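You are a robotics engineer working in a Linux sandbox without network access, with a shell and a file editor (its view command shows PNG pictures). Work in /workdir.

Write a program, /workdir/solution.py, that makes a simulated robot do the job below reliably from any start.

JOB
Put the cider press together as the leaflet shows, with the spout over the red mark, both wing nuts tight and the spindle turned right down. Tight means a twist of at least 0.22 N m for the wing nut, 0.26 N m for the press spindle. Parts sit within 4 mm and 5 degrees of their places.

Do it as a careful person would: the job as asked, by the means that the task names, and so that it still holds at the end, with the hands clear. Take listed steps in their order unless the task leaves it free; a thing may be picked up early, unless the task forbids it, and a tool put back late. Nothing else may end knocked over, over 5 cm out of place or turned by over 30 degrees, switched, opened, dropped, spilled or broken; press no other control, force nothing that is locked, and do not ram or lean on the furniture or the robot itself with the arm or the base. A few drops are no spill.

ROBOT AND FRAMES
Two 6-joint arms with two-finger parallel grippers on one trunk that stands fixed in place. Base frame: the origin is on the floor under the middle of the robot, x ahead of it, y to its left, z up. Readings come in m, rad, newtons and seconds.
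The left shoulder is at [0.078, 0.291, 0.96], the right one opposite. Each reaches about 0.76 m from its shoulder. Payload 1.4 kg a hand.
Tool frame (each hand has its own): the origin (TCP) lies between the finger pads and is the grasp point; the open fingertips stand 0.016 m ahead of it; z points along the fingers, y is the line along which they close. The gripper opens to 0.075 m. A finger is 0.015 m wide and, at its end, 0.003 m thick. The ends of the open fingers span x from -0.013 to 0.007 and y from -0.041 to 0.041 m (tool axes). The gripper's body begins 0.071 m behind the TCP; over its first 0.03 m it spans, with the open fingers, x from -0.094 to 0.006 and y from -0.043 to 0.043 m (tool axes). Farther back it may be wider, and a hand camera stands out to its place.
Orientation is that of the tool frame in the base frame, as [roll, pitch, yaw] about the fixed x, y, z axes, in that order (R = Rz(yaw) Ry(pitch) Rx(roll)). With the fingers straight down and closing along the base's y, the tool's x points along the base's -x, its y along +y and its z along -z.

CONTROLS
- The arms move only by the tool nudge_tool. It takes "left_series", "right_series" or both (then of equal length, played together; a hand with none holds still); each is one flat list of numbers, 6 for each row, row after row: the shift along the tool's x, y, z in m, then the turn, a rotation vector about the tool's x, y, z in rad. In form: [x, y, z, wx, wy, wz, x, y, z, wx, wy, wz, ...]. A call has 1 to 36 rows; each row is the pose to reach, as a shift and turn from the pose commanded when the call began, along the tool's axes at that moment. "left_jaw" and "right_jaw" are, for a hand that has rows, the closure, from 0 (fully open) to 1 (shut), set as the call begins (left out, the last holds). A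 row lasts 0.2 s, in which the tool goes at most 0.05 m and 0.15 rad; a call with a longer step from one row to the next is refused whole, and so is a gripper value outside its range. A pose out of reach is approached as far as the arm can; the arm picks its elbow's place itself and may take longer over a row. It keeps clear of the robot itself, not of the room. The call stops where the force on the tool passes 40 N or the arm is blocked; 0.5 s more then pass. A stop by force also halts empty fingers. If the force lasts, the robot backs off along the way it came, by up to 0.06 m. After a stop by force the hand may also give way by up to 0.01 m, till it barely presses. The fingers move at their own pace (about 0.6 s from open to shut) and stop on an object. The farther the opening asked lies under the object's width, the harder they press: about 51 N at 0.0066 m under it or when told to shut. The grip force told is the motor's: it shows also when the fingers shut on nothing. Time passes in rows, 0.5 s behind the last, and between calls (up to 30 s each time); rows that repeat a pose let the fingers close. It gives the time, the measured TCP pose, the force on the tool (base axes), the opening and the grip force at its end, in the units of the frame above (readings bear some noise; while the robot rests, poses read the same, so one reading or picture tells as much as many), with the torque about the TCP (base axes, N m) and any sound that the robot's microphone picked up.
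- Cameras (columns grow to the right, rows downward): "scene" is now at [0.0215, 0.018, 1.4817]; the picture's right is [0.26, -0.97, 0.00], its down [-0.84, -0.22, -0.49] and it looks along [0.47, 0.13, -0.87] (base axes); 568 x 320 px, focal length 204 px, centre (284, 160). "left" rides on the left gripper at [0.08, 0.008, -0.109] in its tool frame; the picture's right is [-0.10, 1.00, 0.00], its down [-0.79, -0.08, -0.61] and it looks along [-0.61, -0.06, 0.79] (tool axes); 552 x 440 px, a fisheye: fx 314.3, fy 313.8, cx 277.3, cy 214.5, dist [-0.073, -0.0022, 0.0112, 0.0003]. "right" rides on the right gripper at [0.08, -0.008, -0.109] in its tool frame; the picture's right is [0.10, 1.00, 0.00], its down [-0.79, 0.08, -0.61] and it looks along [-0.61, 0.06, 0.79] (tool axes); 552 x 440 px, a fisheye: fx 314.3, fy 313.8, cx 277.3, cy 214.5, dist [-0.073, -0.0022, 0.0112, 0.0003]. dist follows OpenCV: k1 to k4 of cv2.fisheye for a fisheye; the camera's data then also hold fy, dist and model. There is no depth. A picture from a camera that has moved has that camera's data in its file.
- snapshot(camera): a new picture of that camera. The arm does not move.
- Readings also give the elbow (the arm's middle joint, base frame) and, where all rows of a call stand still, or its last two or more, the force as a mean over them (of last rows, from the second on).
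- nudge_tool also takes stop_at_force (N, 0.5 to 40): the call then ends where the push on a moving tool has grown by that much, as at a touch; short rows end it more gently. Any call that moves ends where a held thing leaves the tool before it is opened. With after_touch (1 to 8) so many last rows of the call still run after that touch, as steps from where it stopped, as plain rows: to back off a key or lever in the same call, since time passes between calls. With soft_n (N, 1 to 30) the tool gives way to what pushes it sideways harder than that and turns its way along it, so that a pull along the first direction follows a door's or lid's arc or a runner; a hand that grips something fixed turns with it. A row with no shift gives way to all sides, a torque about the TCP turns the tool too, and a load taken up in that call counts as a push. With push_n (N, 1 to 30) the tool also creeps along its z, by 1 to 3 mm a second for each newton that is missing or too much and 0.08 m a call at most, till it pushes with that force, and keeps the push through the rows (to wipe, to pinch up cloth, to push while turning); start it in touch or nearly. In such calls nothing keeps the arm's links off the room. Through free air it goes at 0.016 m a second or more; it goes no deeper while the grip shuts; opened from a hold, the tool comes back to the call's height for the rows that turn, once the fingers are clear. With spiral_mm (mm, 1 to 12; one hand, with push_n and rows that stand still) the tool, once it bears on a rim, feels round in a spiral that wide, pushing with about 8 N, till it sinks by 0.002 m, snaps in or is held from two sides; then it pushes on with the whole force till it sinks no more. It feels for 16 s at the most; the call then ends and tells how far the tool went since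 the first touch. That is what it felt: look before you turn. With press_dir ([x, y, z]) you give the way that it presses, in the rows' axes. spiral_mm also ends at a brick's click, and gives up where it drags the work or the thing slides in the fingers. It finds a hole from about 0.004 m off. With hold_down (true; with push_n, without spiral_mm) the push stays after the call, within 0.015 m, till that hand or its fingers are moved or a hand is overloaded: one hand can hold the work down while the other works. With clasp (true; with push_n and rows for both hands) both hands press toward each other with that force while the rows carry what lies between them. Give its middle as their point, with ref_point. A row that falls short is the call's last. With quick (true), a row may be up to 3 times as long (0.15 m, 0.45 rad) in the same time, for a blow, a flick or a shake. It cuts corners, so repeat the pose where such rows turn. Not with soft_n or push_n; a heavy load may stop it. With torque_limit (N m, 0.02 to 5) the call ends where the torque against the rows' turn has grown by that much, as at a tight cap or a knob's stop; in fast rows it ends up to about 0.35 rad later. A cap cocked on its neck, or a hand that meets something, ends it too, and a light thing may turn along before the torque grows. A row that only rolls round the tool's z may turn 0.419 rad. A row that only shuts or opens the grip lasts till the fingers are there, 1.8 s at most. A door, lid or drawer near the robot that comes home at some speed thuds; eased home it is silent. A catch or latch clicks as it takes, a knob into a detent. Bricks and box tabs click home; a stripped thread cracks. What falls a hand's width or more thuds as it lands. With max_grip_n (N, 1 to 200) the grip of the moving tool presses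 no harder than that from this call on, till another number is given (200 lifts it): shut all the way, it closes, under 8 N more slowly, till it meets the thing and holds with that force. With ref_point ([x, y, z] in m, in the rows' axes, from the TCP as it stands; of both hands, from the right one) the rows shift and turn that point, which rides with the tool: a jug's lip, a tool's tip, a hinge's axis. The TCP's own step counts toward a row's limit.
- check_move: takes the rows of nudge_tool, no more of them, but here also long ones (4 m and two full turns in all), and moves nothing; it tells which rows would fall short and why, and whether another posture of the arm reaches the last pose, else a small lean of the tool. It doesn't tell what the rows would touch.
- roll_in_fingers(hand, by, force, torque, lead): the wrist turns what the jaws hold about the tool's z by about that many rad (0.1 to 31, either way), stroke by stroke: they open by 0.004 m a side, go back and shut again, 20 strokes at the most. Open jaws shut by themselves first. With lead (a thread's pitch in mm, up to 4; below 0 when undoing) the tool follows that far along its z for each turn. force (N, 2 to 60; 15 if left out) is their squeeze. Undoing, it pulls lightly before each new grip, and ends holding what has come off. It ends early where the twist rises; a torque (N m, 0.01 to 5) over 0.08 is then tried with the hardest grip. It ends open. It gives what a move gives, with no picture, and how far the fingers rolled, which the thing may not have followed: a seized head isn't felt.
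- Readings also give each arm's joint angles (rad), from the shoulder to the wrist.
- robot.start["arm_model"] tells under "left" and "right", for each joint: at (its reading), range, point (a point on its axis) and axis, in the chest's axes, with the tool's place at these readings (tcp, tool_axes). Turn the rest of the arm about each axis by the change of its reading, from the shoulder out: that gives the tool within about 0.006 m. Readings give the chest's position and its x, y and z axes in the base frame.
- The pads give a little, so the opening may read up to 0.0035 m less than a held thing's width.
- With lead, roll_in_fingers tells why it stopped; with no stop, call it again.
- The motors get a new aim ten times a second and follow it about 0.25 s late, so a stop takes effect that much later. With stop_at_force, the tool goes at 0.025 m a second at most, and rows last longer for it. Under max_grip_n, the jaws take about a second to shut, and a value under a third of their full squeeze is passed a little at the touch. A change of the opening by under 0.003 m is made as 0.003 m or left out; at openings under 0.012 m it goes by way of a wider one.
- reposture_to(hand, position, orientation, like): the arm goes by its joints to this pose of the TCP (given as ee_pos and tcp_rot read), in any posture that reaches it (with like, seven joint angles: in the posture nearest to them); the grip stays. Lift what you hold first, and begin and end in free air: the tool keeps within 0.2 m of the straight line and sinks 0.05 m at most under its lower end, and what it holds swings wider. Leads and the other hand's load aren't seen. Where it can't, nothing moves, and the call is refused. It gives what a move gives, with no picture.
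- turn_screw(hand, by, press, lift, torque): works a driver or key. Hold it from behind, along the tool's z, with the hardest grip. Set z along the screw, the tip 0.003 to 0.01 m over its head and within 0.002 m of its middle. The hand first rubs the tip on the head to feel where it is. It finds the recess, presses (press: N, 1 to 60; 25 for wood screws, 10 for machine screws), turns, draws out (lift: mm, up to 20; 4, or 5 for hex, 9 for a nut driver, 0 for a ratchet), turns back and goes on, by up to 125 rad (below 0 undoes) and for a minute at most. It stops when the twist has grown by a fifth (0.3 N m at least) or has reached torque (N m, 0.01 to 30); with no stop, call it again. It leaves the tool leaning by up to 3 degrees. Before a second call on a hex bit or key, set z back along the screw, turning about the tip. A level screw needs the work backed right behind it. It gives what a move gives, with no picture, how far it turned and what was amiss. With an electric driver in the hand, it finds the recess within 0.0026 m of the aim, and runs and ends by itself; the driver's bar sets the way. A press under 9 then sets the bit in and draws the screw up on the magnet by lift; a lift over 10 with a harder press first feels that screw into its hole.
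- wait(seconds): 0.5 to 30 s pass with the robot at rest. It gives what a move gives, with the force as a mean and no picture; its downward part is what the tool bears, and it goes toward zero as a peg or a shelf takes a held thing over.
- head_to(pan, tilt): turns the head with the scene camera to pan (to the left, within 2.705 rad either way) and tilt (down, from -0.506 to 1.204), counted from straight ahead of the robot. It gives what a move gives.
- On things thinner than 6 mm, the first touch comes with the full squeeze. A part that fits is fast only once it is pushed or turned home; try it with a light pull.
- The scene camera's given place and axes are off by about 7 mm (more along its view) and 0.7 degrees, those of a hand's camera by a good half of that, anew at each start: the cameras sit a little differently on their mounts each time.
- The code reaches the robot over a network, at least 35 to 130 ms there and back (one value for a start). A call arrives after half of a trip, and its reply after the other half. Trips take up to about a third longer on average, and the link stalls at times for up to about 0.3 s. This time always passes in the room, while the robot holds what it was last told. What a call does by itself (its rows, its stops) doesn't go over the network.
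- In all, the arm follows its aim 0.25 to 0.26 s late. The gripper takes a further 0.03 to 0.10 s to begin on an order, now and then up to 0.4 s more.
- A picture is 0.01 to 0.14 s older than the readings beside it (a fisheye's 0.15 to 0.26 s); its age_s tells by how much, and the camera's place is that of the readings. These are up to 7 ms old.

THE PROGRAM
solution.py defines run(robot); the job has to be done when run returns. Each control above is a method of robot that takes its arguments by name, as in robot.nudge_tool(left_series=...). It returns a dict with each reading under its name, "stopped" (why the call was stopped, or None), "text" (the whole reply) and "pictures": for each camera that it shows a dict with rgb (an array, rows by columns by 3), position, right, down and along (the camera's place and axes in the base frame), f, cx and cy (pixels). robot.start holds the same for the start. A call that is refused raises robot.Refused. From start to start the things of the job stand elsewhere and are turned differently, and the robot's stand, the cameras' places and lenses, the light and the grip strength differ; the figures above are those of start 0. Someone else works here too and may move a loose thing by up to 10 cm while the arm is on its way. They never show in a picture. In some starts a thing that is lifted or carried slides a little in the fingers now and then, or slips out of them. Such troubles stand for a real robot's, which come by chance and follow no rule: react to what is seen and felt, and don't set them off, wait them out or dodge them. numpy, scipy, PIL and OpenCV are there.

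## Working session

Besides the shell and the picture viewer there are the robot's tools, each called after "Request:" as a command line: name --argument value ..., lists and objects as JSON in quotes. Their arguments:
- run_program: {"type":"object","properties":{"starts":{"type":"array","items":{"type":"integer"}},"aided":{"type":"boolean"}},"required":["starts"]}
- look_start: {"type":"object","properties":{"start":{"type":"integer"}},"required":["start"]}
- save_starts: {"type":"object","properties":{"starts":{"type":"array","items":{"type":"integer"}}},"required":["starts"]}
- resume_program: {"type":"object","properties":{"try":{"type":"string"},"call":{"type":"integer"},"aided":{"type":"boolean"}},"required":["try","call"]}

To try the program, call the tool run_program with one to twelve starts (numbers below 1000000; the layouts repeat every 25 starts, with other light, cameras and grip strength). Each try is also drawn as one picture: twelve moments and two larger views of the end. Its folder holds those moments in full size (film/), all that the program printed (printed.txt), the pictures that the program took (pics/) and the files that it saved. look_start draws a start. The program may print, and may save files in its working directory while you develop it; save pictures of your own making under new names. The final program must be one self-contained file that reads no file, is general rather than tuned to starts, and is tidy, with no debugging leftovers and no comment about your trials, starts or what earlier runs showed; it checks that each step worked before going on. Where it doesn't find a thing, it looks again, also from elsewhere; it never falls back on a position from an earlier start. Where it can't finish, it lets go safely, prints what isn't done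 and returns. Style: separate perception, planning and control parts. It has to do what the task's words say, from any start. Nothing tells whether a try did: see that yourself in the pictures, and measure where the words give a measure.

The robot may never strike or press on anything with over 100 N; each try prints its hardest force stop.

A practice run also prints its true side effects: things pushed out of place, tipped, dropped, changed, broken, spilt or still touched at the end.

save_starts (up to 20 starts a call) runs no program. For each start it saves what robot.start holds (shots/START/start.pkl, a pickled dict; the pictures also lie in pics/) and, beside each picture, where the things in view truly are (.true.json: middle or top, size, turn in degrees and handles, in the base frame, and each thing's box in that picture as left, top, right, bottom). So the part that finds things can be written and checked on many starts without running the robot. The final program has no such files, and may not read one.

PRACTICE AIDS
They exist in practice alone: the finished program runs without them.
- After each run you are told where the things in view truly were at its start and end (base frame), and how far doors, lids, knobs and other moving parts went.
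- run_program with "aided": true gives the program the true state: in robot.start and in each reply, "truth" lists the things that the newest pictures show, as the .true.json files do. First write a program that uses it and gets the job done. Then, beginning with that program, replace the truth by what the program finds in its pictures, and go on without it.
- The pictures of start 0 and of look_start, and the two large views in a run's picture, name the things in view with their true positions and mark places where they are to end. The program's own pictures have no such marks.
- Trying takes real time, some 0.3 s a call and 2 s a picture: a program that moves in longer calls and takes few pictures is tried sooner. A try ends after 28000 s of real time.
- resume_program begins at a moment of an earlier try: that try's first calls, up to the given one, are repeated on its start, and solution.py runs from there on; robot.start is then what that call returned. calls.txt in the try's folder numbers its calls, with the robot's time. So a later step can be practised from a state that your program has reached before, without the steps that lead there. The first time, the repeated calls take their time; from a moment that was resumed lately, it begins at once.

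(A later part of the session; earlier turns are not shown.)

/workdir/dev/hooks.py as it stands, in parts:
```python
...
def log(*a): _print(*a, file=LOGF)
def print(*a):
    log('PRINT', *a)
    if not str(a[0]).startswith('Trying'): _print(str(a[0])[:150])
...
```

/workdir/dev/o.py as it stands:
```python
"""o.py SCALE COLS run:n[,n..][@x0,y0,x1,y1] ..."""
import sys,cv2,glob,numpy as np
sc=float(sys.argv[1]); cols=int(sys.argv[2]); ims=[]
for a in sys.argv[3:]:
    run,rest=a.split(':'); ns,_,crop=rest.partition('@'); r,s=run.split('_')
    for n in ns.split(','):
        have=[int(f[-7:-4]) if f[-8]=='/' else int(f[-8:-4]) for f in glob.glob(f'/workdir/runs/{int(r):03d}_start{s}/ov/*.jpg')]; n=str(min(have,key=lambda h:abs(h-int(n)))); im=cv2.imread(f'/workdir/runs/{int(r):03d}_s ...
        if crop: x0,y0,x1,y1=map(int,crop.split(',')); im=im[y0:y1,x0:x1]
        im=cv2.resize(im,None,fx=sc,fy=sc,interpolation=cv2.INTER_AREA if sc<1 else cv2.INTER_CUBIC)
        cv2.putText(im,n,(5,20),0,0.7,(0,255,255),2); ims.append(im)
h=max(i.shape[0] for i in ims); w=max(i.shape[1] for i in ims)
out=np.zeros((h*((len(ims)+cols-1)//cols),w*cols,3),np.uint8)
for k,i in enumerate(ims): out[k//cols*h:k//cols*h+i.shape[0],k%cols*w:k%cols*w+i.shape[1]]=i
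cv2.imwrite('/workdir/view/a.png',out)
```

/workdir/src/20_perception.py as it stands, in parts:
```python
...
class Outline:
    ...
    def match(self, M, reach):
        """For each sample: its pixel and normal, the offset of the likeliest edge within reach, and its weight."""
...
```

```bash
cd /workdir && cat dev/hooks.py dev/full.py dev/ex14.py dev/edit.py; cat dev/w.sh dev/e.sh; ./dev/w.sh 027_start143 186 216
```

```text
# ---- dev hooks: logging, overlays, state dumps
import pickle, os, time, traceback
np.set_printoptions(precision=1, suppress=True, linewidth=200)
exec(open('/workdir/dev/truth.py').read())
LOGF = open('log.txt', 'w', buffering=1)
_print = print
def log(*a): _print(*a, file=LOGF)
def print(*a):
    log('PRINT', *a)
    if not str(a[0]).startswith('Trying'): _print(str(a[0])[:150])
T0 = time.time()
def overlay(pic, items, scale=2):
    im = np.clip(255 * (pic.rgb[:, :, ::-1] / 255.) ** 0.75, 0, 255).astype(np.uint8)
    im = cv2.resize(im, None, fx=scale, fy=scale, interpolation=cv2.INTER_CUBIC)
    for i, (shape, M) in enumerate(items):
        o = Outline(pic, shape, M, items[:i] + items[i + 1:])
        if not len(o): continue
        px, n, off, w = o.match(M, 1.5)
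        for p, ww in zip((px + 0.5) * scale - 0.5, w):
            u, v = int(round(p[0])), int(round(p[1]))
            im[max(v - 1, 0):v + 1, max(u - 1, 0):u + 1] = (0, 255, 0) if ww > 0.3 else (255, 0, 255)
    return im
SEEN = {}
class Spy:
    def __init__(s, robot, n=0): s.r = robot; s.start = robot.start; s.Refused = robot.Refused; s.n = n; s.truth = None; s.t = 0; s.verbose = False
    def __getattr__(s, name):
        def call(**k):
            r = getattr(s.r, name)(**k); s.n += 1; s.t = r.get('time', s.t)
            if name == 'snapshot': s.truth = r.get('truth'); s.last = r; SEEN.update({(t['name'], tuple(np.round(t['centre'], 2))): t for t in s.truth or [] if t['name'] in NAMES})
            side = 'left' if 'left_series' in k or k.get('hand') == 'left' else 'right'
            if name in ('nudge_tool', 'roll_in_fingers'):
                rows = np.array(k.get(side + '_series', [0] * 6)).reshape(-1, 6)
                o = {a.replace(side + '_', ''): (round(b, 2) if isinstance(b, float) else b) for a, b in k.items() if 'series' not in a and a != 'press_dir'}
                extra = [l for l in r['text'].split('\n') if not l.startswith(('left', 'right', 'time', 'chest', 'head'))]
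                log(f"#{s.n} {s.t:.0f}s {side[0]} n{len(rows)}", rows[-1, :3] * 1e3, rows[-1, 3:] / DEG, o or '', 'F', np.array(r[side + '_force']).round().astype(int), 'M', r[side + '_moment'], 'w', round(r[side + '_gripper_width'] * 1e3, 1), (r['stopped'] or '')[:60], r.get('sound') or '', [e[:80] for e in extra if not e.startswith('stopped')] or '')
            if s.verbose and name != 'snapshot': log('   TEXT', r['text'][:0], {k: v for k, v in r.items() if not k.startswith(('left_', 'right_', 'chest', 'head', 'time', 'text', 'pictures', 'truth')) and v})
            return r
        return call
os.makedirs('ov', exist_ok=True); os.makedirs('state', exist_ok=True)
SPY = None
def dump_world(W): return dict(faults={s: a.faults for s, a in W.arms.items()}, mounts=W.mounts, joints=W.joints, openings=W.openings, head=W.head_fault, cov=W.covariance.astype(np.float64), bodies=[{k: v for k, v in vars(b).items() if k != 'shape'} for b in W.bodies])
def load_world(W, d):
    for s, a in W.arms.items(): a.faults = d['faults'][s]
    W.mounts, W.joints, W.openings, W.head_fault, W.covariance = d['mounts'], d['joints'], d['openings'], d['head'], np.pad(d['cov'], (0, len(W.covariance) - len(d['cov'])))
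    for b, v in zip(W.bodies, d['bodies']): vars(b).update(v)
_observe = World.observe
def observe(W, name, picture, doubted=()):
    only = doubted
    before = {b: W.place_of(b) for b in W.known()}; t = time.process_time()
    pickle.dump((dump_world(W), name, [W.bodies.index(b) for b in only or []]), open(f'state/{SPY.n:03d}.pkl', 'wb'))
    _observe(W, name, picture, only)
    log(f'  see#{SPY.n}', ' '.join(f"{b.kind[:3]}{'*' * bool(b.hand)}{b.support:.2f}" + (f"({gap(before[b], W.place_of(b))[0] * 1e3:.1f}mm,{gap(before[b], W.place_of(b))[1] / DEG:.1f})" if b.hand or gap(before[b], W.place_of(b))[0] > 0.001 else '') for b in W.known() if b.support is not None), f'{time.process_time() - t:.1f}s')
    cv2.imwrite(f'ov/{SPY.n:03d}.jpg', overlay(picture, [(b.shape, M) for b, (M, _) in W.expected(name, picture).items()])[:700], [cv2.IMWRITE_JPEG_QUALITY, 88])
World.observe = observe
def truth_report(W, kinds):
    tr = SPY.truth or []
    for t in tr:
        if NAMES.get(t['name']) in kinds and t['tilt'] < 30:
            n, T = true_pose(t); b = min(W.all(n), key=lambda b: gap(W.place_of(b), T)[0]); F = [true_pose(u)[1] for u in tr if u['name'] == 'press frame'] or [W['frame'].pose]
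            log('  TRUE', n, 'in frame', (inv(F[0]) @ T)[:3, 3] * 1e3, round(yaw_of(inv(F[0]) @ T) / DEG), 'tilt', t['tilt'], 'est', (inv(W['frame'].pose) @ W.place_of(b))[:3, 3] * 1e3, round(yaw_of(inv(W['frame'].pose) @ W.place_of(b)) / DEG))
def save(A, tag):
    pickle.dump((dump_world(A.world), {s: {k: v.usable if k == 'field' else v for k, v in vars(h).items() if k in ('aim', 'reading', 'nominal_mount', 'opening', 'force', 'moment', 'field')} for s, h in A.hands.items()}, A.world.ground, SPY.n, getattr(A, 'extra', None)), open(f'state/{tag}.pkl', 'wb'))
    log('== saved', tag, 'call', SPY.n)
def restore(robot, path):
    global SPY
    w, hands, table, n, extra = pickle.load(open(path, 'rb'))
    SPY = Spy(robot, n); SPY.start = pickle.load(open('/workdir/shots/0/start.pkl', 'rb'))
    A = Assembly(SPY); load_world(A.world, w); A.world.ground = table; A.extra = extra
    for s, h in A.hands.items():
        h.field.usable = hands[s].pop('field', h.field.usable); vars(h).update(hands[s])
    return A
def begin(robot):
    global SPY
    SPY = Spy(robot)
    return Assembly(SPY)
def rel(A, b):
    T = inv(A.world['frame'].pose) @ A.world.place_of(b); return f"{(T[:3, 3] * 1e3).round(1)} yaw {yaw_of(T) / DEG:.0f} tilt {tilt_of(T) / DEG:.1f}"
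def true_rel(A, b):
    tr = [true_pose(t) for t in SPY.truth or [] if t['name'] in NAMES]; F = [T for n, T in tr if n == 'frame'] or [A.world['frame'].pose]
    mine = [T for n, T in tr if n == b.kind]
    if not mine or b.pose is None: return ''
    T = inv(F[0]) @ min(mine, key=lambda T: gap(T, A.world.place_of(b))[0]); return f"TRUE {(T[:3, 3] * 1e3).round().astype(int)} yaw {yaw_of(T) / DEG:.0f} tilt {tilt_of(T) / DEG:.0f}"
def traced(cls, name, show):
    f = getattr(cls, name)
    def g(s, *a, **k):
        t = time.process_time()
        try: r = f(s, *a, **k)
        except Trouble as e: log(f'!! {name}: {e}'); raise
        text = show(s, r, *a)
        if text: log(f'> {name}', text, f'({time.process_time() - t:.0f}s)' if cls is not Assembly and time.process_time() - t > 1.5 else '')
        return r
    setattr(cls, name, g)
def gtext(side, g, T=np.eye(4)): return f'{side[0]} w{g.width * 1e3:.0f} lean {180 - tilt_of(T @ g.pose) / DEG:.0f}'
traced(Planner, 'transfer', lambda s, r, b, *a: b.kind + ' ' + (gtext(r.side, r.grasp, b.pose) + f' final {r.final}' if r else 'NONE'))
traced(Planner, 'righting', lambda s, r, b: f'{b.kind} from {tilt_of(b.pose) / DEG:.0f} ' + (gtext(r.side, r.grasp, b.pose) + f' to {tilt_of(r.goal) / DEG:.0f}' if r else 'NONE'))
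traced(Planner, 'stroke', lambda s, r, b, *a: gtext(r[0], r[1]) + f' run {r[2] / DEG:.0f}')
traced(Route, 'find', lambda s, r: '')
traced(Assembly, 'line_up', lambda s, r, h, b, *a: rel(s, b))
traced(Assembly, 'enters', lambda s, r, h, b, *a: f'{r} ' + rel(s, b))
traced(Assembly, 'let_go', lambda s, r, h, b, *a: f'{b.kind} ' + rel(s, b) + ' ' + true_rel(s, b))
traced(Assembly, 'see_screw', lambda s, r, h, b, *a: rel(s, b) + ' ' + true_rel(s, b))
traced(Assembly, 'twist', lambda s, r, h, b, *a: f'{r[0] / DEG:.0f} of {a[0] / DEG:.0f} limit {a[2]} firm {r[1]}')
traced(Assembly, 'keep_at', lambda s, r, task, b: (save(s, f'fit{s.world.bodies.index(b)}'), f'{b.kind} done at {SPY.t:.0f}s real {time.time() - T0:.0f} cpu {time.process_time():.0f}')[1] if task == s.fit else '')
def htext(r, b):
    if not r: return b.kind + ' NONE'
    D = r.way[-1]; m = apply(b.pose, b.shape.middle)
    return b.kind + ' ' + gtext(r.side, r.grasp, b.pose) + f" c{r.grasp.cost:.1f} {'hop' if r.way[1, 2, 3] > 0.01 else 'drag'} {(apply(D, m) - m) * 1e3} {yaw_of(D) / DEG:.1f}"
traced(Planner, 'haul', lambda s, r, b, *a: htext(r, b))
traced(Planner, 'nudge', lambda s, r, b, g: htext(r, b))
traced(Planner, 'barred', lambda s, r, b: b.kind if r else '')
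traced(Assembly, 'haul', lambda s, r, b, h: f'{b.kind} ' + rel(s, b) + ' ' + true_rel(s, b))
traced(Assembly, 'screw_down', lambda s, r, b: f'{r}')
def codes(W): return ''.join('.' if b.pose is None else b.kind[0].upper() if b.sure else b.kind[0] for b in W.bodies[:-1])
traced(Finder, 'search', lambda s, r, n, p: f'#{SPY.n} {n} {codes(s.world)} {(p.pose[:3, 3] * 100).round().astype(int)}')
traced(Assembly, 'survey', lambda s, r, *a: (save(s, f'survey{SPY.n}'), f'done at {SPY.t:.0f}s real {time.time() - T0:.0f} cpu {time.process_time():.0f}')[1])


def run(robot):
    try: begin(robot).build()
    except Exception: log(traceback.format_exc()); print(traceback.format_exc()[-150:])
    import resource; log('rss', resource.getrusage(0).ru_maxrss // 1024)


def run(robot):
    A = restore(robot, '/workdir/runs/027_start127/state/fit11.pkl'); W = A.world; SPY.n = 565
    load_world(W, pickle.load(open('/workdir/runs/027_start127/state/566.pkl', 'rb'))[0])
    h = A.hands['right']; h._read(robot.start); h.aim = h.reading; b = W.load('right'); A.busy = 'right'
    def show(tag):
        A.look(h); t = [u for u in SPY.truth if u['name'] in ('wing nut', 'press frame', 'cross beam')]
        log('T', tag, rel(A, b), true_rel(A, b), (h.reading[:3, 3] * 1e3).round(1), [(u['centre'], u['tilt']) for u in t if u['centre'][1] < 0.05])
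    show('above')
    seat = nearest_seat(W, type(b)('nut', b.block)) if 0 else None
    for dz in (-0.003, -0.003, -0.002):
        h.send([shift(z=dz) @ h.aim] * 2); show(dz)
import re
def sub(f,a,b,n=1):
    s=open(f).read(); assert s.count(a)>=1,(f,a[:60]); assert n!=1 or s.count(a)==1,(f,a[:60],s.count(a)); open(f,'w').write(s.replace(a,b))
def between(f,a,b,new):
    s=open(f).read(); i=s.index(a); j=s.index(b,i) if b else len(s); open(f,'w').write(s[:i]+new+s[j:])
G,M,P,L,C,J=['/workdir/src/'+n for n in ('00_geometry.py','10_models.py','20_perception.py','30_planning.py','40_control.py','50_job.py')]
#!/bin/bash
# w.sh run from to : the log between two call numbers
awk -v a=$2 -v b=$3 '/^#[0-9]+/{n=substr($1,2)+0} n>=a&&n<=b' /workdir/runs/$1/log.txt | sed 's/  */ /g; s/\[ /[/g; s/ \]/]/g; s/ M \[[^]]*\]//; s/\. / /g; s/\.\]/]/g' | cut -c1-${4:-150}
#!/bin/bash
# e.sh run : events with call numbers
awk '/^#[0-9]+/{n=substr($1,2)+0} /PRINT|!!/{print n, $0}' /workdir/runs/$1/log.txt | cut -c1-90
#187 382s r n8 [-0.4 -0.6 7.2] [-0.2 6.2 -0.1] F [-7 -6 -2] w 55.1 
#188 383s r n3 [1.4 -0.2 0.4] [-0 0.5 -0.2] F [7 6 4] w 55.1 
#189 384s r n2 [1 -0.4 0] [-0.1 0.2 -0.1] F [-6 -6 -2] w 55.1 
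 see#190 fra0.55 lea0.60 pan0.60 bas0.56 bea0.78 res0.73 boa0.55 boa*0.73(1.0mm,0.3) blo0.85 pad0.82 nut0.55 0.7s
#191 386s r n2 [0.5 -0.7 0.7] [0.1 0.4 0.1] F [-7 -7 -1] w 55.1 
#192 387s r n2 [0.5 -0.5 0] [0 0.2 -0] F [-8 -7 -2] w 55.1 
#193 388s r n2 [0.7 0.1 0.1] [0 0.1 -0.1] F [7 5 5] w 55.1 
 see#194 fra0.54 lea0.58 pan0.59 bas0.56 bea0.79 res0.70 boa0.56 boa*0.74(0.6mm,0.1) blo0.86 pad0.81 nut0.54 0.7s
#195 390s r n2 [0.7 -0.2 0.3] [0.2 0.2 -0] F [-6 -6 0] w 55.1 
#196 391s r n2 [0.6 -0 0] [0.1 0.1 -0.1] F [6 6 6] w 55.1 
 see#197 fra0.55 lea0.59 pan0.59 bas0.55 bea0.77 res0.74 boa0.56 boa*0.73(0.6mm,0.1) blo0.86 pad0.81 nut0.54 0.8s
#198 393s r n2 [0.6 -0.1 0.3] [0.2 0.3 0] F [-6 -6 1] w 55.1 
 see#199 fra0.56 lea0.60 pan0.58 bas0.55 bea0.78 res0.71 boa0.55 boa*0.76(1.2mm,0.2) blo0.86 pad0.81 nut0.54 0.4s
#200 395s r n2 [0.7 -0.3 0.9] [0 0.1 0.1] F [5 3 7] w 55.1 
#201 396s r n2 [0.4 -0.6 0.4] [0.1 0 0.1] F [5 5 8] w 55.1 
 see#202 fra0.55 lea0.55 pan0.58 bas0.54 bea0.80 res0.75 boa0.56 boa*0.75(0.9mm,0.2) blo0.85 pad0.81 nut0.54 0.5s
> line_up [-0.6 0.6 105.2] yaw -180 tilt 0.5 
#203 398s r n3 [1.3 -0.1 3.8] [0.2 0.2 -0] F [5 4 12] w 55.1 
#204 399s r n2 [-0.9 -0 -3.1] [-0.2 -0.4 -0] F [7 6 8] w 55.1 
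#205 400s r n1 [0 0 0] [0 0 0] {'jaw': 0.04} F [-7 -6 -1] w 72.2 
#206 401s r n3 [2 -0.4 -10.2] [0.2 0.8 -0] F [-6 -6 0] w 72.2 
 see#207 fra0.56 lea0.60 pan0.59 bas0.58 bea0.79 boa0.63 boa0.71(2.9mm,4.0) blo0.87 spi0.75 pad0.81 nut0.56 1.4s
> let_go board [0.2 1.8 104.6] yaw 179 tilt 4.0 TRUE [2 0 102] yaw 0 tilt 0 
> transfer board r w12 lean 22 final True 
#208 407s r n16 [-8.8 -30.9 -24.7] [-21.3 -14.5 -86.7] {'jaw': 0.63} F [7 4 0] w 54.8 
 see#209 fra0.62 lea0.79 pan0.60 bas0.36 res0.94 boa0.10 boa0.13 spi0.61 2.2s
PRINT Trying again: the board isn't where it should be.
> transfer board l w12 lean 23 final True 
#210 415s r n23 [382.2 217.3 -344.3] [43 10.9 133.3] {'jaw': 0.0} F [3 -3 3] w 74.7 
#211 421s l n24 [233.7 -436.4 102.9] [41.6 -4.6 136.4] {'jaw': 0.63} F [-8 4 -1] w 28.1 
 see#212 fra0.60 lea0.97(2.9mm,0.2) pan0.64 bas0.54 bea0.74 res0.92 boa0.12 boa0.14 blo0.83(1.0mm,0.3) spi0.56(3.8mm,0.5) nut0.14 2.2s
PRINT Trying again: the board isn't where it should be.
> transfer board l w56 lean 19 final True 
#213 428s l n16 [-34.6 -12.4 9.6] [-29.8 5.7 -84.4] {'jaw': 0.04} F [-6 6 -2] w 71.8 
 see#214 fra0.59(1.5mm,0.1) lea0.72 pan0.63(1.3mm,0.1) bas0.54(1.3mm,0.0) bea0.83 res0.84 boa0.24(1.2mm,0.1) boa0.18(1.2mm,0.1) blo0.89 spi0.43 pad0.8
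PRINT Trying again: the board isn't where it should be.
#215 435s l n17 [-56.8 51.4 -45] [-8.3 7 96.6] {'jaw': 0.0} F [-6 7 -2] w 74.7 
 see#216 fra0.69 lea0.79(1.4mm,0.1) pan0.63 bas0.51 bea0.74 res0.87 boa0.09 spi0.45 0.9s
> search #216 left FLPBBRB.BSPNN [45 13 110] (3s)
```

```bash
cd /workdir && ./dev/w.sh 027_start143 160 187 && python dev/o.py 0.7 2 27_143:202,207,209,212
```

```text
#160 345s r n2 [1.5 -0.7 0.8] [0 0.2 -0.1] F [9 8 2] w 55.1 
 see#161 fra0.58 lea0.60 pan0.63 bas0.58 bea0.77 res0.82 boa0.70 boa*0.68(1.9mm,0.4) blo0.85 pad0.82 nut0.52 0.9s
#162 348s r n3 [-0 2.2 -1.7] [-0.3 -0.4 -0.2] F [4 4 2] w 55.1 
#163 349s r n2 [1 0.4 0.1] [0 -0 -0.1] F [8 6 1] w 55.1 
#164 350s r n2 [-0.6 0.2 -0.2] [-0.1 -0.1 0] F [8 7 1] w 55.1 
 see#165 fra0.57 lea0.59 pan0.61 bas0.57 bea0.78 res0.84 boa0.64 boa*0.67(2.7mm,1.0) blo0.87 pad0.81 nut0.53 1.3s
#166 353s r n3 [-1.8 0.4 2.1] [0.1 1.1 -0.3] F [-7 -8 -2] w 55.1 
#167 354s r n3 [1.5 -0.6 1.8] [0.2 0.6 -0.2] F [2 1 1] w 55.1 
#168 355s r n2 [0.5 -0.2 0.7] [-0.1 0.2 -0.1] F [4 5 1] w 55.1 
 see#169 fra0.59 lea0.64 pan0.63 bas0.55 bea0.79 res0.85 boa0.67 boa*0.61(2.5mm,0.1) blo0.84 spi0.72 pad0.79 nut0.50 0.7s
#170 357s r n3 [-1.2 -1 1.5] [-0.1 0 0.1] F [-4 -3 0] w 55.1 
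 see#171 fra0.60 lea0.62 pan0.63 bas0.57 bea0.79 res0.85 boa0.62 boa*0.66(1.2mm,0.0) blo0.84 spi0.79 pad0.81 nut0.56 1.0s
#172 359s r n2 [-0.1 -0.9 0.3] [0.1 -0.2 -0.1] F [8 8 1] w 55.1 
#173 360s r n3 [-1.3 0.4 -1.7] [-0.1 -0.3 0.1] F [7 6 1] w 55.1 
 see#174 fra0.57 lea0.59 pan0.57 bas0.57 bea0.81 res0.83 boa0.69 boa*0.68(3.1mm,1.8) blo0.86 spi0.64 pad0.82 nut0.54 1.4s
> line_up [0.5 0.8 119.5] yaw -180 tilt 1.8 
#175 364s r n6 [4.5 0.3 8.8] [-0 -1.8 0.4] F [6 5 7] w 55.1 
 see#176 fra0.57 lea0.59 pan0.62 bas0.59 bea0.81 res0.86 boa0.75 boa*0.61(1.6mm,0.4) blo0.86 pad0.80 nut0.57 0.9s
> enters False [1.1 1.4 116.3] yaw -180 tilt 0.6 
#177 367s r n6 [-6 0 -18.5] [-0.2 0 -0.3] F [-8 -6 -3] w 55.1 
 see#178 fra0.58 lea0.64 pan0.65 bas0.57 bea0.82 res0.86 boa*0.66(0.3mm,0.2) blo0.85 spi0.71 pad0.82 nut0.58 1.6s
#179 370s r n2 [0.7 1.1 -3.9] [0.3 0.5 0.1] F [-7 -8 -3] w 55.1 
 see#180 fra0.59 lea0.64 pan0.63 bas0.56 bea0.80 res0.81 boa*0.68(1.1mm,0.1) blo0.86 spi0.67 pad0.80 nut0.55 1.3s
#181 373s r n5 [5.2 1.6 11.3] [0.1 0 0.1] F [4 2 1] w 55.1 
#182 374s r n2 [-0.8 0.1 -0.4] [-0.1 -0.1 0.3] F [8 7 1] w 55.1 
#183 375s r n2 [-0.7 -0 -0.8] [-0 -0.1 -0.1] F [-6 -6 -2] w 55.1 
 see#184 fra0.58 lea0.62 pan0.61 bas0.57 bea0.80 res0.83 boa0.78 boa*0.61(1.0mm,0.1) blo0.87 spi0.81 pad0.83 nut0.56 0.8s
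> line_up [-1.3 -0.3 126.3] yaw 180 tilt 0.3 
#185 378s r n7 [4.2 -0.8 13.7] [0.1 0.1 -0] F [6 6 1] w 55.1 
 see#186 fra0.58 lea0.52 pan0.60 bas0.55 bea0.80 res0.86 boa0.82 boa*0.70(2.9mm,6.2) blo0.85 pad0.81 nut0.58 1.0s
> enters True [-0.1 0.9 111.2] yaw 180 tilt 6.2 
#187 382s r n8 [-0.4 -0.6 7.2] [-0.2 6.2 -0.1] F [-7 -6 -2] w 55.1 
```

View /workdir/view/a.png

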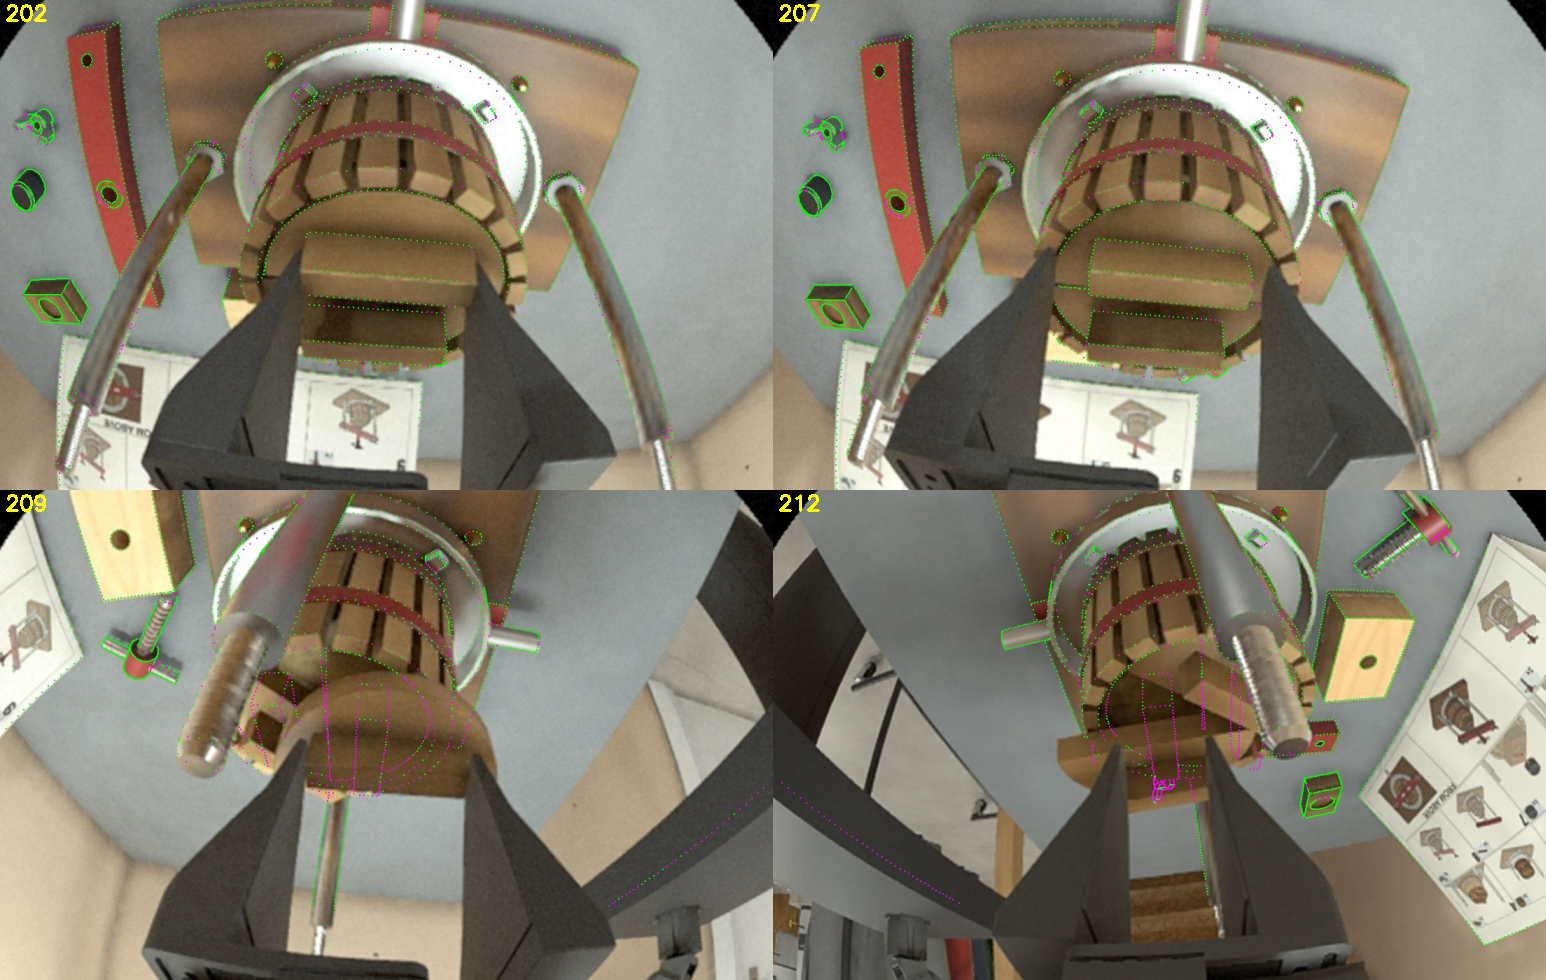

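```bash
cd /workdir && grep -h "^rss" runs/027_*/log.txt | tr '\n' ' '; echo; grep -h "spindle done" runs/027_*/log.txt; echo; for r in runs/02[127]_*; do grep -H -E "transfer board . w56.*True|let_go board" $r/log.txt | grep -A1 w56 | sed 's/.*runs\///; s/\/log.txt//' | cut -c1-110; done; sed -n 1,40p src/00_geometry.py; cat dev/p3.py | head -70
```

```text
rss 418 rss 412 rss 383 rss 426 rss 404 rss 415 rss 413 rss 443 rss 426 rss 430 
> keep_at spindle done at 1665s real 3653 cpu 281 
> keep_at spindle done at 1640s real 3563 cpu 287 
> keep_at spindle done at 1909s real 4045 cpu 382 
> keep_at spindle done at 1857s real 3957 cpu 332 
> keep_at spindle done at 1866s real 3938 cpu 386 
> keep_at spindle done at 1874s real 4074 cpu 382 
> keep_at spindle done at 1934s real 4111 cpu 386 

021_start100:> transfer board r w56 lean 15 final True 
021_start100:> let_go board [ -0.5   0.2 102.2] yaw 180 tilt 0.1 TRUE [ -1   1 102] yaw -180 tilt 0 
022_start102:> transfer board r w56 lean 45 final True 
022_start102:> let_go board [ -1.    2.3 102.5] yaw 0 tilt 0.4 TRUE [ -2   2 102] yaw -0 tilt 0 
022_start115:> transfer board l w56 lean 15 final True 
022_start115:> let_go board [ -0.5   1.4 102.5] yaw 0 tilt 0.2 TRUE [ -1   2 102] yaw 0 tilt 0 
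022_start119:> transfer board r w56 lean 45 final True 
022_start119:> let_go board [ -1.3   1.7 102.3] yaw -180 tilt 0.1 TRUE [ -1  -2 102] yaw -180 tilt 0 
027_start127:> transfer board r w56 lean 45 final True 
027_start127:> let_go board [382.  -17.7   0.2] yaw -1 tilt 0.4 TRUE [382 -20   0] yaw -1 tilt 0 
--
027_start127:> transfer board r w56 lean 45 final True 
027_start127:> let_go board [ -0.4   1.  102.4] yaw 0 tilt 0.3 TRUE [  0   2 102] yaw 1 tilt 0 
027_start130:> transfer board r w56 lean 30 final True 
027_start130:> let_go board [ -1.5   1.6 102. ] yaw -1 tilt 0.2 TRUE [ -2   1 102] yaw 0 tilt 0 
027_start140:> transfer board l w56 lean 15 final True 
027_start140:> let_go board [  0.2   1.  102.6] yaw -0 tilt 0.3 TRUE [  0   1 102] yaw 0 tilt 0 
027_start143:> transfer board r w56 lean 15 final True 
027_start143:> let_go board [  0.2   1.8 104.6] yaw 179 tilt 4.0 TRUE [  2   0 102] yaw 0 tilt 0 
027_start143:> transfer board l w56 lean 19 final True 
027_start144:> transfer board r w56 lean 38 final True 
027_start144:> let_go board [ -3.3   1.2 102.5] yaw 179 tilt 0.1 TRUE [ -4  -1 102] yaw 179 tilt 0 
import contextlib
import functools
import itertools
from collections import namedtuple

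import cv2
import numpy as np
from scipy.spatial import ConvexHull, cKDTree
from scipy.spatial.transform import Rotation

TABLE = 0.74
EX, EY, EZ = np.eye(3)
DEG = np.pi / 180


class Trouble(Exception):
    """A step didn't work out. The things named with it are no longer where they were thought to be."""

    def __init__(self, what, *lost):
        super().__init__(what)
        self.lost = lost


# ======================================================================== geometry
# Poses are 4 x 4 matrices; all helpers also take stacks of them.

def pose(R=np.eye(3), p=(0, 0, 0)):
    R, p = np.asarray(R), np.asarray(p)
    T = np.zeros(np.broadcast_shapes(R.shape[:-2], p.shape[:-1]) + (4, 4))
    T[..., :3, :3], T[..., :3, 3], T[..., 3, 3] = R, p, 1
    return T


def shift(x=0.0, y=0.0, z=0.0):
    return pose(p=np.stack(np.broadcast_arrays(x, y, z), -1))


def rotation(vector):
    vector = np.array(vector, float)
    return Rotation.from_rotvec(vector.reshape(-1, 3)).as_matrix().reshape(vector.shape + (3,))
exec(open('/workdir/dev/fake.py').read())
import traceback,builtins,resource
F=truth_files(); args=sys.argv[2:]; screws='s' in args; only=[a for a in args if a.isalpha() and a!='s']
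for k in ([int(a) for a in args if a.isdigit()] or sorted(F))[int(sys.argv[1])::2]:
    A=fake_assembly(F[k]); W=A.world; t=time.time(); out=[]; A.get_ready=lambda:0; A.survey=lambda *a:0
    def print(*a):
        if A.log[-1:]!=[m:='!'+a[0][14:40]] and 'together' not in a[0]: A.log.append(m)
    if not screws: A.screw_down=lambda b:True
    keep=A.keep_at
    def keep_at(task,b):
        A.log.clear(); t1=time.time(); A.strokes=0
        try:
            if only and b.kind not in only and task==A.fit: raise Trouble('skip')
            keep(task,b)
        except Exception as e:
            if not isinstance(e,Trouble): traceback.print_exc(limit=-3)
            A.log.append('X'); W.put(b,seats(W,b)[0][0],resting(0.001,0.01)); b.fitted=True
            for h in A.hands.values(): A.robot.T[h.side]=h.arm.overhead(0.22,0.5*h.arm.sign,1.06); h._read(A.robot.reply()); h.aim=h.reading
        if (not only or b.kind in only) and task!=A.straighten: out.append((b.kind[:3] if task==A.fit else 'early')+' '+''.join(A.log)+(f'+{A.strokes}' if A.strokes>1 else '')+(f'({time.time()-t1:.0f}s)' if time.time()-t1>8 else ''))
    A.keep_at=keep_at; A.build()
    builtins.print(k,'|'.join(out),f'{time.time()-t:.0f}s sim {A.robot.t:.0f}s',flush=True)
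builtins.print("rss",resource.getrusage(0).ru_maxrss//1024)
```

```bash
cd /workdir && cat dev/fake.py; cat par.sh; free -m; nproc
```

```text
"""kinematic stand-in: perfect perception, no physics"""
exec(open('/workdir/dev/lib.py').read())
class Fake:
    Refused=RuntimeError
    def __init__(s):
        s.start=start_data(0); s.T={k:read_tool(s.start,k) for k in ('left','right')}; s.w={'left':OPEN,'right':OPEN}; s.t=0; s.n=0; s.looks=0; s.width=0
    def reply(s):
        r=dict(stopped=None,time=s.t,text='')
        for k,T in s.T.items(): r.update({k+'_ee_pos':T[:3,3],k+'_tcp_rot':Rotation.from_matrix(T[:3,:3]).as_euler('xyz'),k+'_force':[0,0,0],k+'_moment':[0,0,0],k+'_gripper_width':s.w[k]})
        return r
    def nudge_tool(s,**k):
        side='left' if 'left_series' in k else 'right'; rows=np.array(k[side+'_series']).reshape(-1,6); assert len(rows)<=36
        P=s.T[side]@from_twist(np.vstack([np.zeros(6),rows])); d,a=gap(P[:-1],P[1:]); assert d.max()<0.05 and a.max()<0.15,(d.max(),a.max())
        m=Kinematics(side).ideal_joints(P)[1].min(); assert m>-0.001,m
        s.T[side]=P[-1]; s.t+=0.2*len(rows)+0.6; s.n+=1
        if side+'_jaw' in k: s.w[side]=max(OPEN*(1-k[side+'_jaw']),s.width if k[side+'_jaw']==1 else 0)
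        return s.reply()
def fake_assembly(f):
    r=Fake(); A=Assembly(r); W=A.world
    for t in pickle.load(open(f,'rb')):
        n,T=true_pose(t); b=[b for b in W.all(n) if b.pose is None][0]; W.put(b,T,resting(0.001,0.01)); b.sure=True
    W.table()
    for side,h in A.hands.items():
        r.T[side]=h.arm.overhead(0.22,0.5*h.arm.sign,1.06); h._read(r.reply()); h.aim=h.reading; W.mounts[side]=h.nominal_mount
    def observe(*d):
        r.looks+=1
        for b in W.known(): b.support=0.8
    W.observe=W.learn=observe; W.doubt=lambda *a:0; A.picture=lambda h:1
    pinch,pick,twist=A.pinch,A.pick,A.twist; A.log=[]; A.strokes=0
    def p(hand,body,grasp,*a): r.width=grasp.width; return pinch(hand,body,grasp,*a)
    def q(hand,body,grasp,*a): A.log.append(hand.side[0]+f'{180-tilt_of(body.pose@grasp.pose)/DEG:.0f}'); return pick(hand,body,grasp,*a)
    def t(hand,body,*a): A.strokes+=1; return twist(hand,body,*a)[0], W.place_of(body)[2,3]-TABLE<THREADS[body.kind].home+0.0005
    def h(body,hl):
        D=hl.way[-1]; m=apply(body.pose,body.shape.middle); A.log.append(f"H{hl.side[0]}{body.kind[:2]}w{hl.grasp.width*1e3:.0f}c{hl.grasp.cost:.1f}{'^' if hl.way[1,2,3]>0.01 else '_'}{norm(apply(D,m)-m)*100:.0f}/{yaw_of(D)/DEG:.0f} "); return haul(body,hl)
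    haul=A.haul; A.pinch,A.pick,A.twist,A.haul=p,q,t,h; W.choose=lambda n,p,b,poses,sp,base=None: W.put(b,poses[0],sp,base)
    return A
#!/bin/bash
# runs a dev script twice (arg 0 and 1) in parallel
export OMP_NUM_THREADS=1 OPENBLAS_NUM_THREADS=1; cd /workdir
timeout 570 python3 $1 0 "${@:2}" > /tmp/a0 2>&1 & timeout 570 python3 $1 1 "${@:2}" > /tmp/a1 2>&1; wait; cat /tmp/a0 /tmp/a1
               total        used        free      shared  buff/cache   available
Mem:            3984         376        3562          13         306        3608
Swap:              0           0           0
2
```

```bash
cd /workdir && python - <<'E'
import glob,re
for f in sorted(glob.glob('runs/02[127]_*/log.txt')):
    L=open(f).read().split('\n'); kind=None; out=[]
    for l in L:
        m=re.match(r'> transfer (\w+)',l)
        if m: kind=m.group(1)
        if kind=='spindle' and re.match(r'> (transfer|enters|let_go|twist)',l):
            s=re.sub(r'\s+',' ',l)[2:]
            if s.startswith('twist') and any(o.startswith('let_go') and 'TRUE [ 0' in o or 'let_go spindle [ ' in o or 'let_go spindle [-0' in o for o in out): continue
            out.append(s)
    print(f[5:17], ' | '.join(o.replace('spindle ','').replace('transfer ','').replace(' final','') for o in out if not o.startswith('twist'))[-210:])
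E
```

```text
021_start100 l w26 lean 22 True (2s) | enters True [ -2.7 1.9 195.3] yaw -45 tilt 1.4  | let_go [ 0.3 0.5 195.1] yaw -93 tilt 0.4 TRUE [ 0 0 195] yaw 88 tilt 0 
021_start101 l w9 lean 32 False (3s) | l w14 lean 26 True  | enters True [ -1. 0.2 196.6] yaw -136 tilt 1.3  | let_go [ -0.6 -0.3 196.2] yaw -138 tilt 0.5 TRUE [ 0 0 195] yaw 43 tilt 0 
021_start104 l w26 lean 30 True  | enters True [ -0.4 0.9 196.7] yaw 90 tilt 0.9  | let_go [ 0.5 -0.2 194.9] yaw 9 tilt 0.3 TRUE [ 0 -1 194] yaw -170 tilt 0 
021_start106 . -1.1] yaw 2 tilt 1.7 TRUE [ 120 -140 0] yaw -177 tilt 0  | l w26 lean 21 True  | enters True [ -0.6 -2.2 197.2] yaw -60 tilt 0.6  | let_go [ -1.3 -0.8 194.4] yaw -158 tilt 0.0 TRUE [ -1 -1 194] yaw 23 tilt 0 
021_start107 lse  | r w14 lean 17 True  | enters False [ -2.1 -0.5 199.9] yaw -120 tilt 0.3  | enters True [ -2.8 -1.3 197.2] yaw -120 tilt 0.2  | let_go [ -1. 1.4 196.5] yaw -169 tilt 0.4 TRUE [ -1 -1 195] yaw -173 tilt 0 
021_start108 5 118.3 0. ] yaw -77 tilt 0.2 TRUE [178 116 0] yaw -74 tilt 0  | l w26 lean 22 True  | enters True [ 0.5 2.6 195.8] yaw -75 tilt 1.0  | let_go [ 1.2 0.9 194.8] yaw -163 tilt 0.3 TRUE [ 1 0 194] yaw -161 tilt 0 
021_start112 
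021_start114 l w26 lean 23 True (2s) | enters False [ -1. -0.1 200. ] yaw 165 tilt 0.7  | enters True [ 0.7 0.3 196.5] yaw 165 tilt 1.4  | let_go [ -1.7 -0.3 194.5] yaw 83 tilt 0.4 TRUE [ -1 0 194] yaw -96 tilt 0 
021_start116 -45.3 -0.1] yaw -87 tilt 0.1 TRUE [234 -46 0] yaw -86 tilt 0  | l w26 lean 22 True  | enters True [ 0.8 1.5 195.7] yaw -90 tilt 1.3  | let_go [ 1. -0.5 194.8] yaw -149 tilt 0.3 TRUE [ 1 -1 195] yaw -147 tilt 0 
021_start120 .8 -0.5 200.3] yaw -90 tilt 0.9  | enters False [ 0.9 -0.3 200.3] yaw -90 tilt 0.8  | enters True [ -0.1 2. 195.6] yaw -90 tilt 0.8  | let_go [ -0.3 0.1 195.1] yaw -165 tilt 0.4 TRUE [ 0 0 194] yaw -163 tilt 0 
022_start102 NONE  | NONE  | NONE  | NONE  | NONE  | NONE  | NONE  | NONE  | NONE  | NONE  | NONE  | NONE 
022_start103 NONE  | l w14 lean 18 True  | enters True [ 0.5 -1. 196.9] yaw 60 tilt 1.1  | let_go [ 0.1 -0.1 196.7] yaw 49 tilt 0.1 TRUE [ 0 -1 195] yaw 35 tilt 0 
022_start105 4 TRUE [-30 202 7] yaw -148 tilt 84  | l w14 lean 9 True  | l w14 lean 8 True (2s) | enters True [ -0.4 -0.7 197. ] yaw -15 tilt 1.2  | let_go [ -0.9 -0. 196.4] yaw -16 tilt 0.3 TRUE [ -1 1 195] yaw 162 tilt 0 
022_start109 .3 TRUE [354 -50 7] yaw 178 tilt 84  | r w14 lean 17 True  | r w14 lean 7 True  | enters True [ -0.8 -0.4 198.3] yaw -150 tilt 1.5  | let_go [ -0.3 -0.1 196. ] yaw 157 tilt 0.0 TRUE [ -1 -1 195] yaw 157 tilt 0 
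022_start111 NONE  | NONE  | NONE  | NONE  | NONE  | NONE  | NONE  | NONE  | NONE  | NONE  | NONE  | NONE 
022_start113 r w14 lean 24 True  | enters True [ -1.8 0.3 199.3] yaw -150 tilt 0.2  | let_go [ -0.8 0.3 196.2] yaw -161 tilt 0.1 TRUE [ 0 1 195] yaw -159 tilt 0 
022_start115 
022_start117 r w14 lean 8 True  | enters True [ -0.9 -0. 198.5] yaw -165 tilt 1.0  | let_go [ -0.7 -0.1 196.9] yaw -152 tilt 0.1 TRUE [ 0 0 195] yaw -154 tilt 0 
022_start118 
022_start119 .2 8.2] yaw -177 tilt 84.3 TRUE [ -78 -334 7] yaw 3 tilt 84  | l w14 lean 39 True  | enters True [ -0.2 0.4 197.1] yaw 150 tilt 0.7  | let_go [ -0.4 0.3 196.7] yaw 150 tilt 0.3 TRUE [ -1 -1 195] yaw -30 tilt 0 
022_start123 6.4] yaw -77 tilt 85.0 TRUE [328 -28 7] yaw -77 tilt 84  | l w14 lean 25 True  | enters True [ -0.8 -0.6 197.9] yaw -135 tilt 0.8  | let_go [ -0.3 -0.7 196. ] yaw -141 tilt 0.5 TRUE [ 0 -1 195] yaw -139 tilt 0 
027_start127 
027_start130 -57.6 304.6 5.9] yaw 15 tilt 82.4 TRUE [-56 301 7] yaw 13 tilt 84  | l w14 lean 15 True  | enters True [ 0.7 1.8 197.9] yaw 15 tilt 0.8  | let_go [ 1.3 2.5 196.4] yaw 14 tilt 0.3 TRUE [ -1 1 195] yaw 16 tilt 0 
027_start135 ] yaw -77 tilt 84.6 TRUE [ 330 -118 7] yaw -77 tilt 84  | l w14 lean 27 True  | enters True [ -1.8 -0.1 197.6] yaw -135 tilt 0.4  | let_go [ -1.3 -0.7 196.4] yaw -135 tilt 0.2 TRUE [ -1 -1 195] yaw -134 tilt 0 
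027_start136 ilt 84  | l w14 lean 25 True  | enters False [ 0.9 -1.4 200.2] yaw -135 tilt 0.6  | enters True [ 0. -0.3 197.4] yaw -135 tilt 0.8  | let_go [ 0.3 -0.6 196.8] yaw -134 tilt 0.3 TRUE [ 0 -1 195] yaw -135 tilt 0 
027_start140 2.4 200.2] yaw -60 tilt 0.5  | enters False [ -0.5 -2.1 200.1] yaw -60 tilt 0.4  | enters True [ -3.7 2.6 195.7] yaw -60 tilt 2.0  | let_go [ -1.1 -0.5 194.7] yaw -149 tilt 0.1 TRUE [ -1 0 194] yaw -150 tilt 0 
027_start142 .7] yaw -75 tilt 84.7 TRUE [356 -67 7] yaw -75 tilt 84  | l w14 lean 40 True  | enters True [ -1.1 -0.6 197.5] yaw -150 tilt 0.7  | let_go [ -0.7 -1.2 197. ] yaw -151 tilt 0.2 TRUE [ -1 -1 195] yaw -151 tilt 0 
027_start143 
027_start144 NONE  | NONE  | NONE  | NONE  | r w14 lean 10 True  | enters False [ 0.4 0.4 199.5] yaw -135 tilt 0.5  | enters True [ -2.2 -3.7 199.3] yaw -135 tilt 0.5 
027_start147 ONE  | l w14 lean 38 True  | enters False [ -2. -0.8 199.7] yaw -120 tilt 0.6  | enters True [ -1. -0.5 198.4] yaw -120 tilt 0.4  | let_go [ -0.7 -0.9 196.4] yaw -120 tilt 0.3 TRUE [ -1 -1 195] yaw -119 tilt 0 
027_start148 NONE  | l w14 lean 27 True  | enters False [ -1.8 1.2 201.6] yaw -120 tilt 0.5  | enters True [ -1.9 0.8 197.9] yaw -120 tilt 0.2  | let_go [ -1.7 0.6 196.6] yaw -127 tilt 0.2 TRUE [ -1 0 195] yaw -147 tilt 0 
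```

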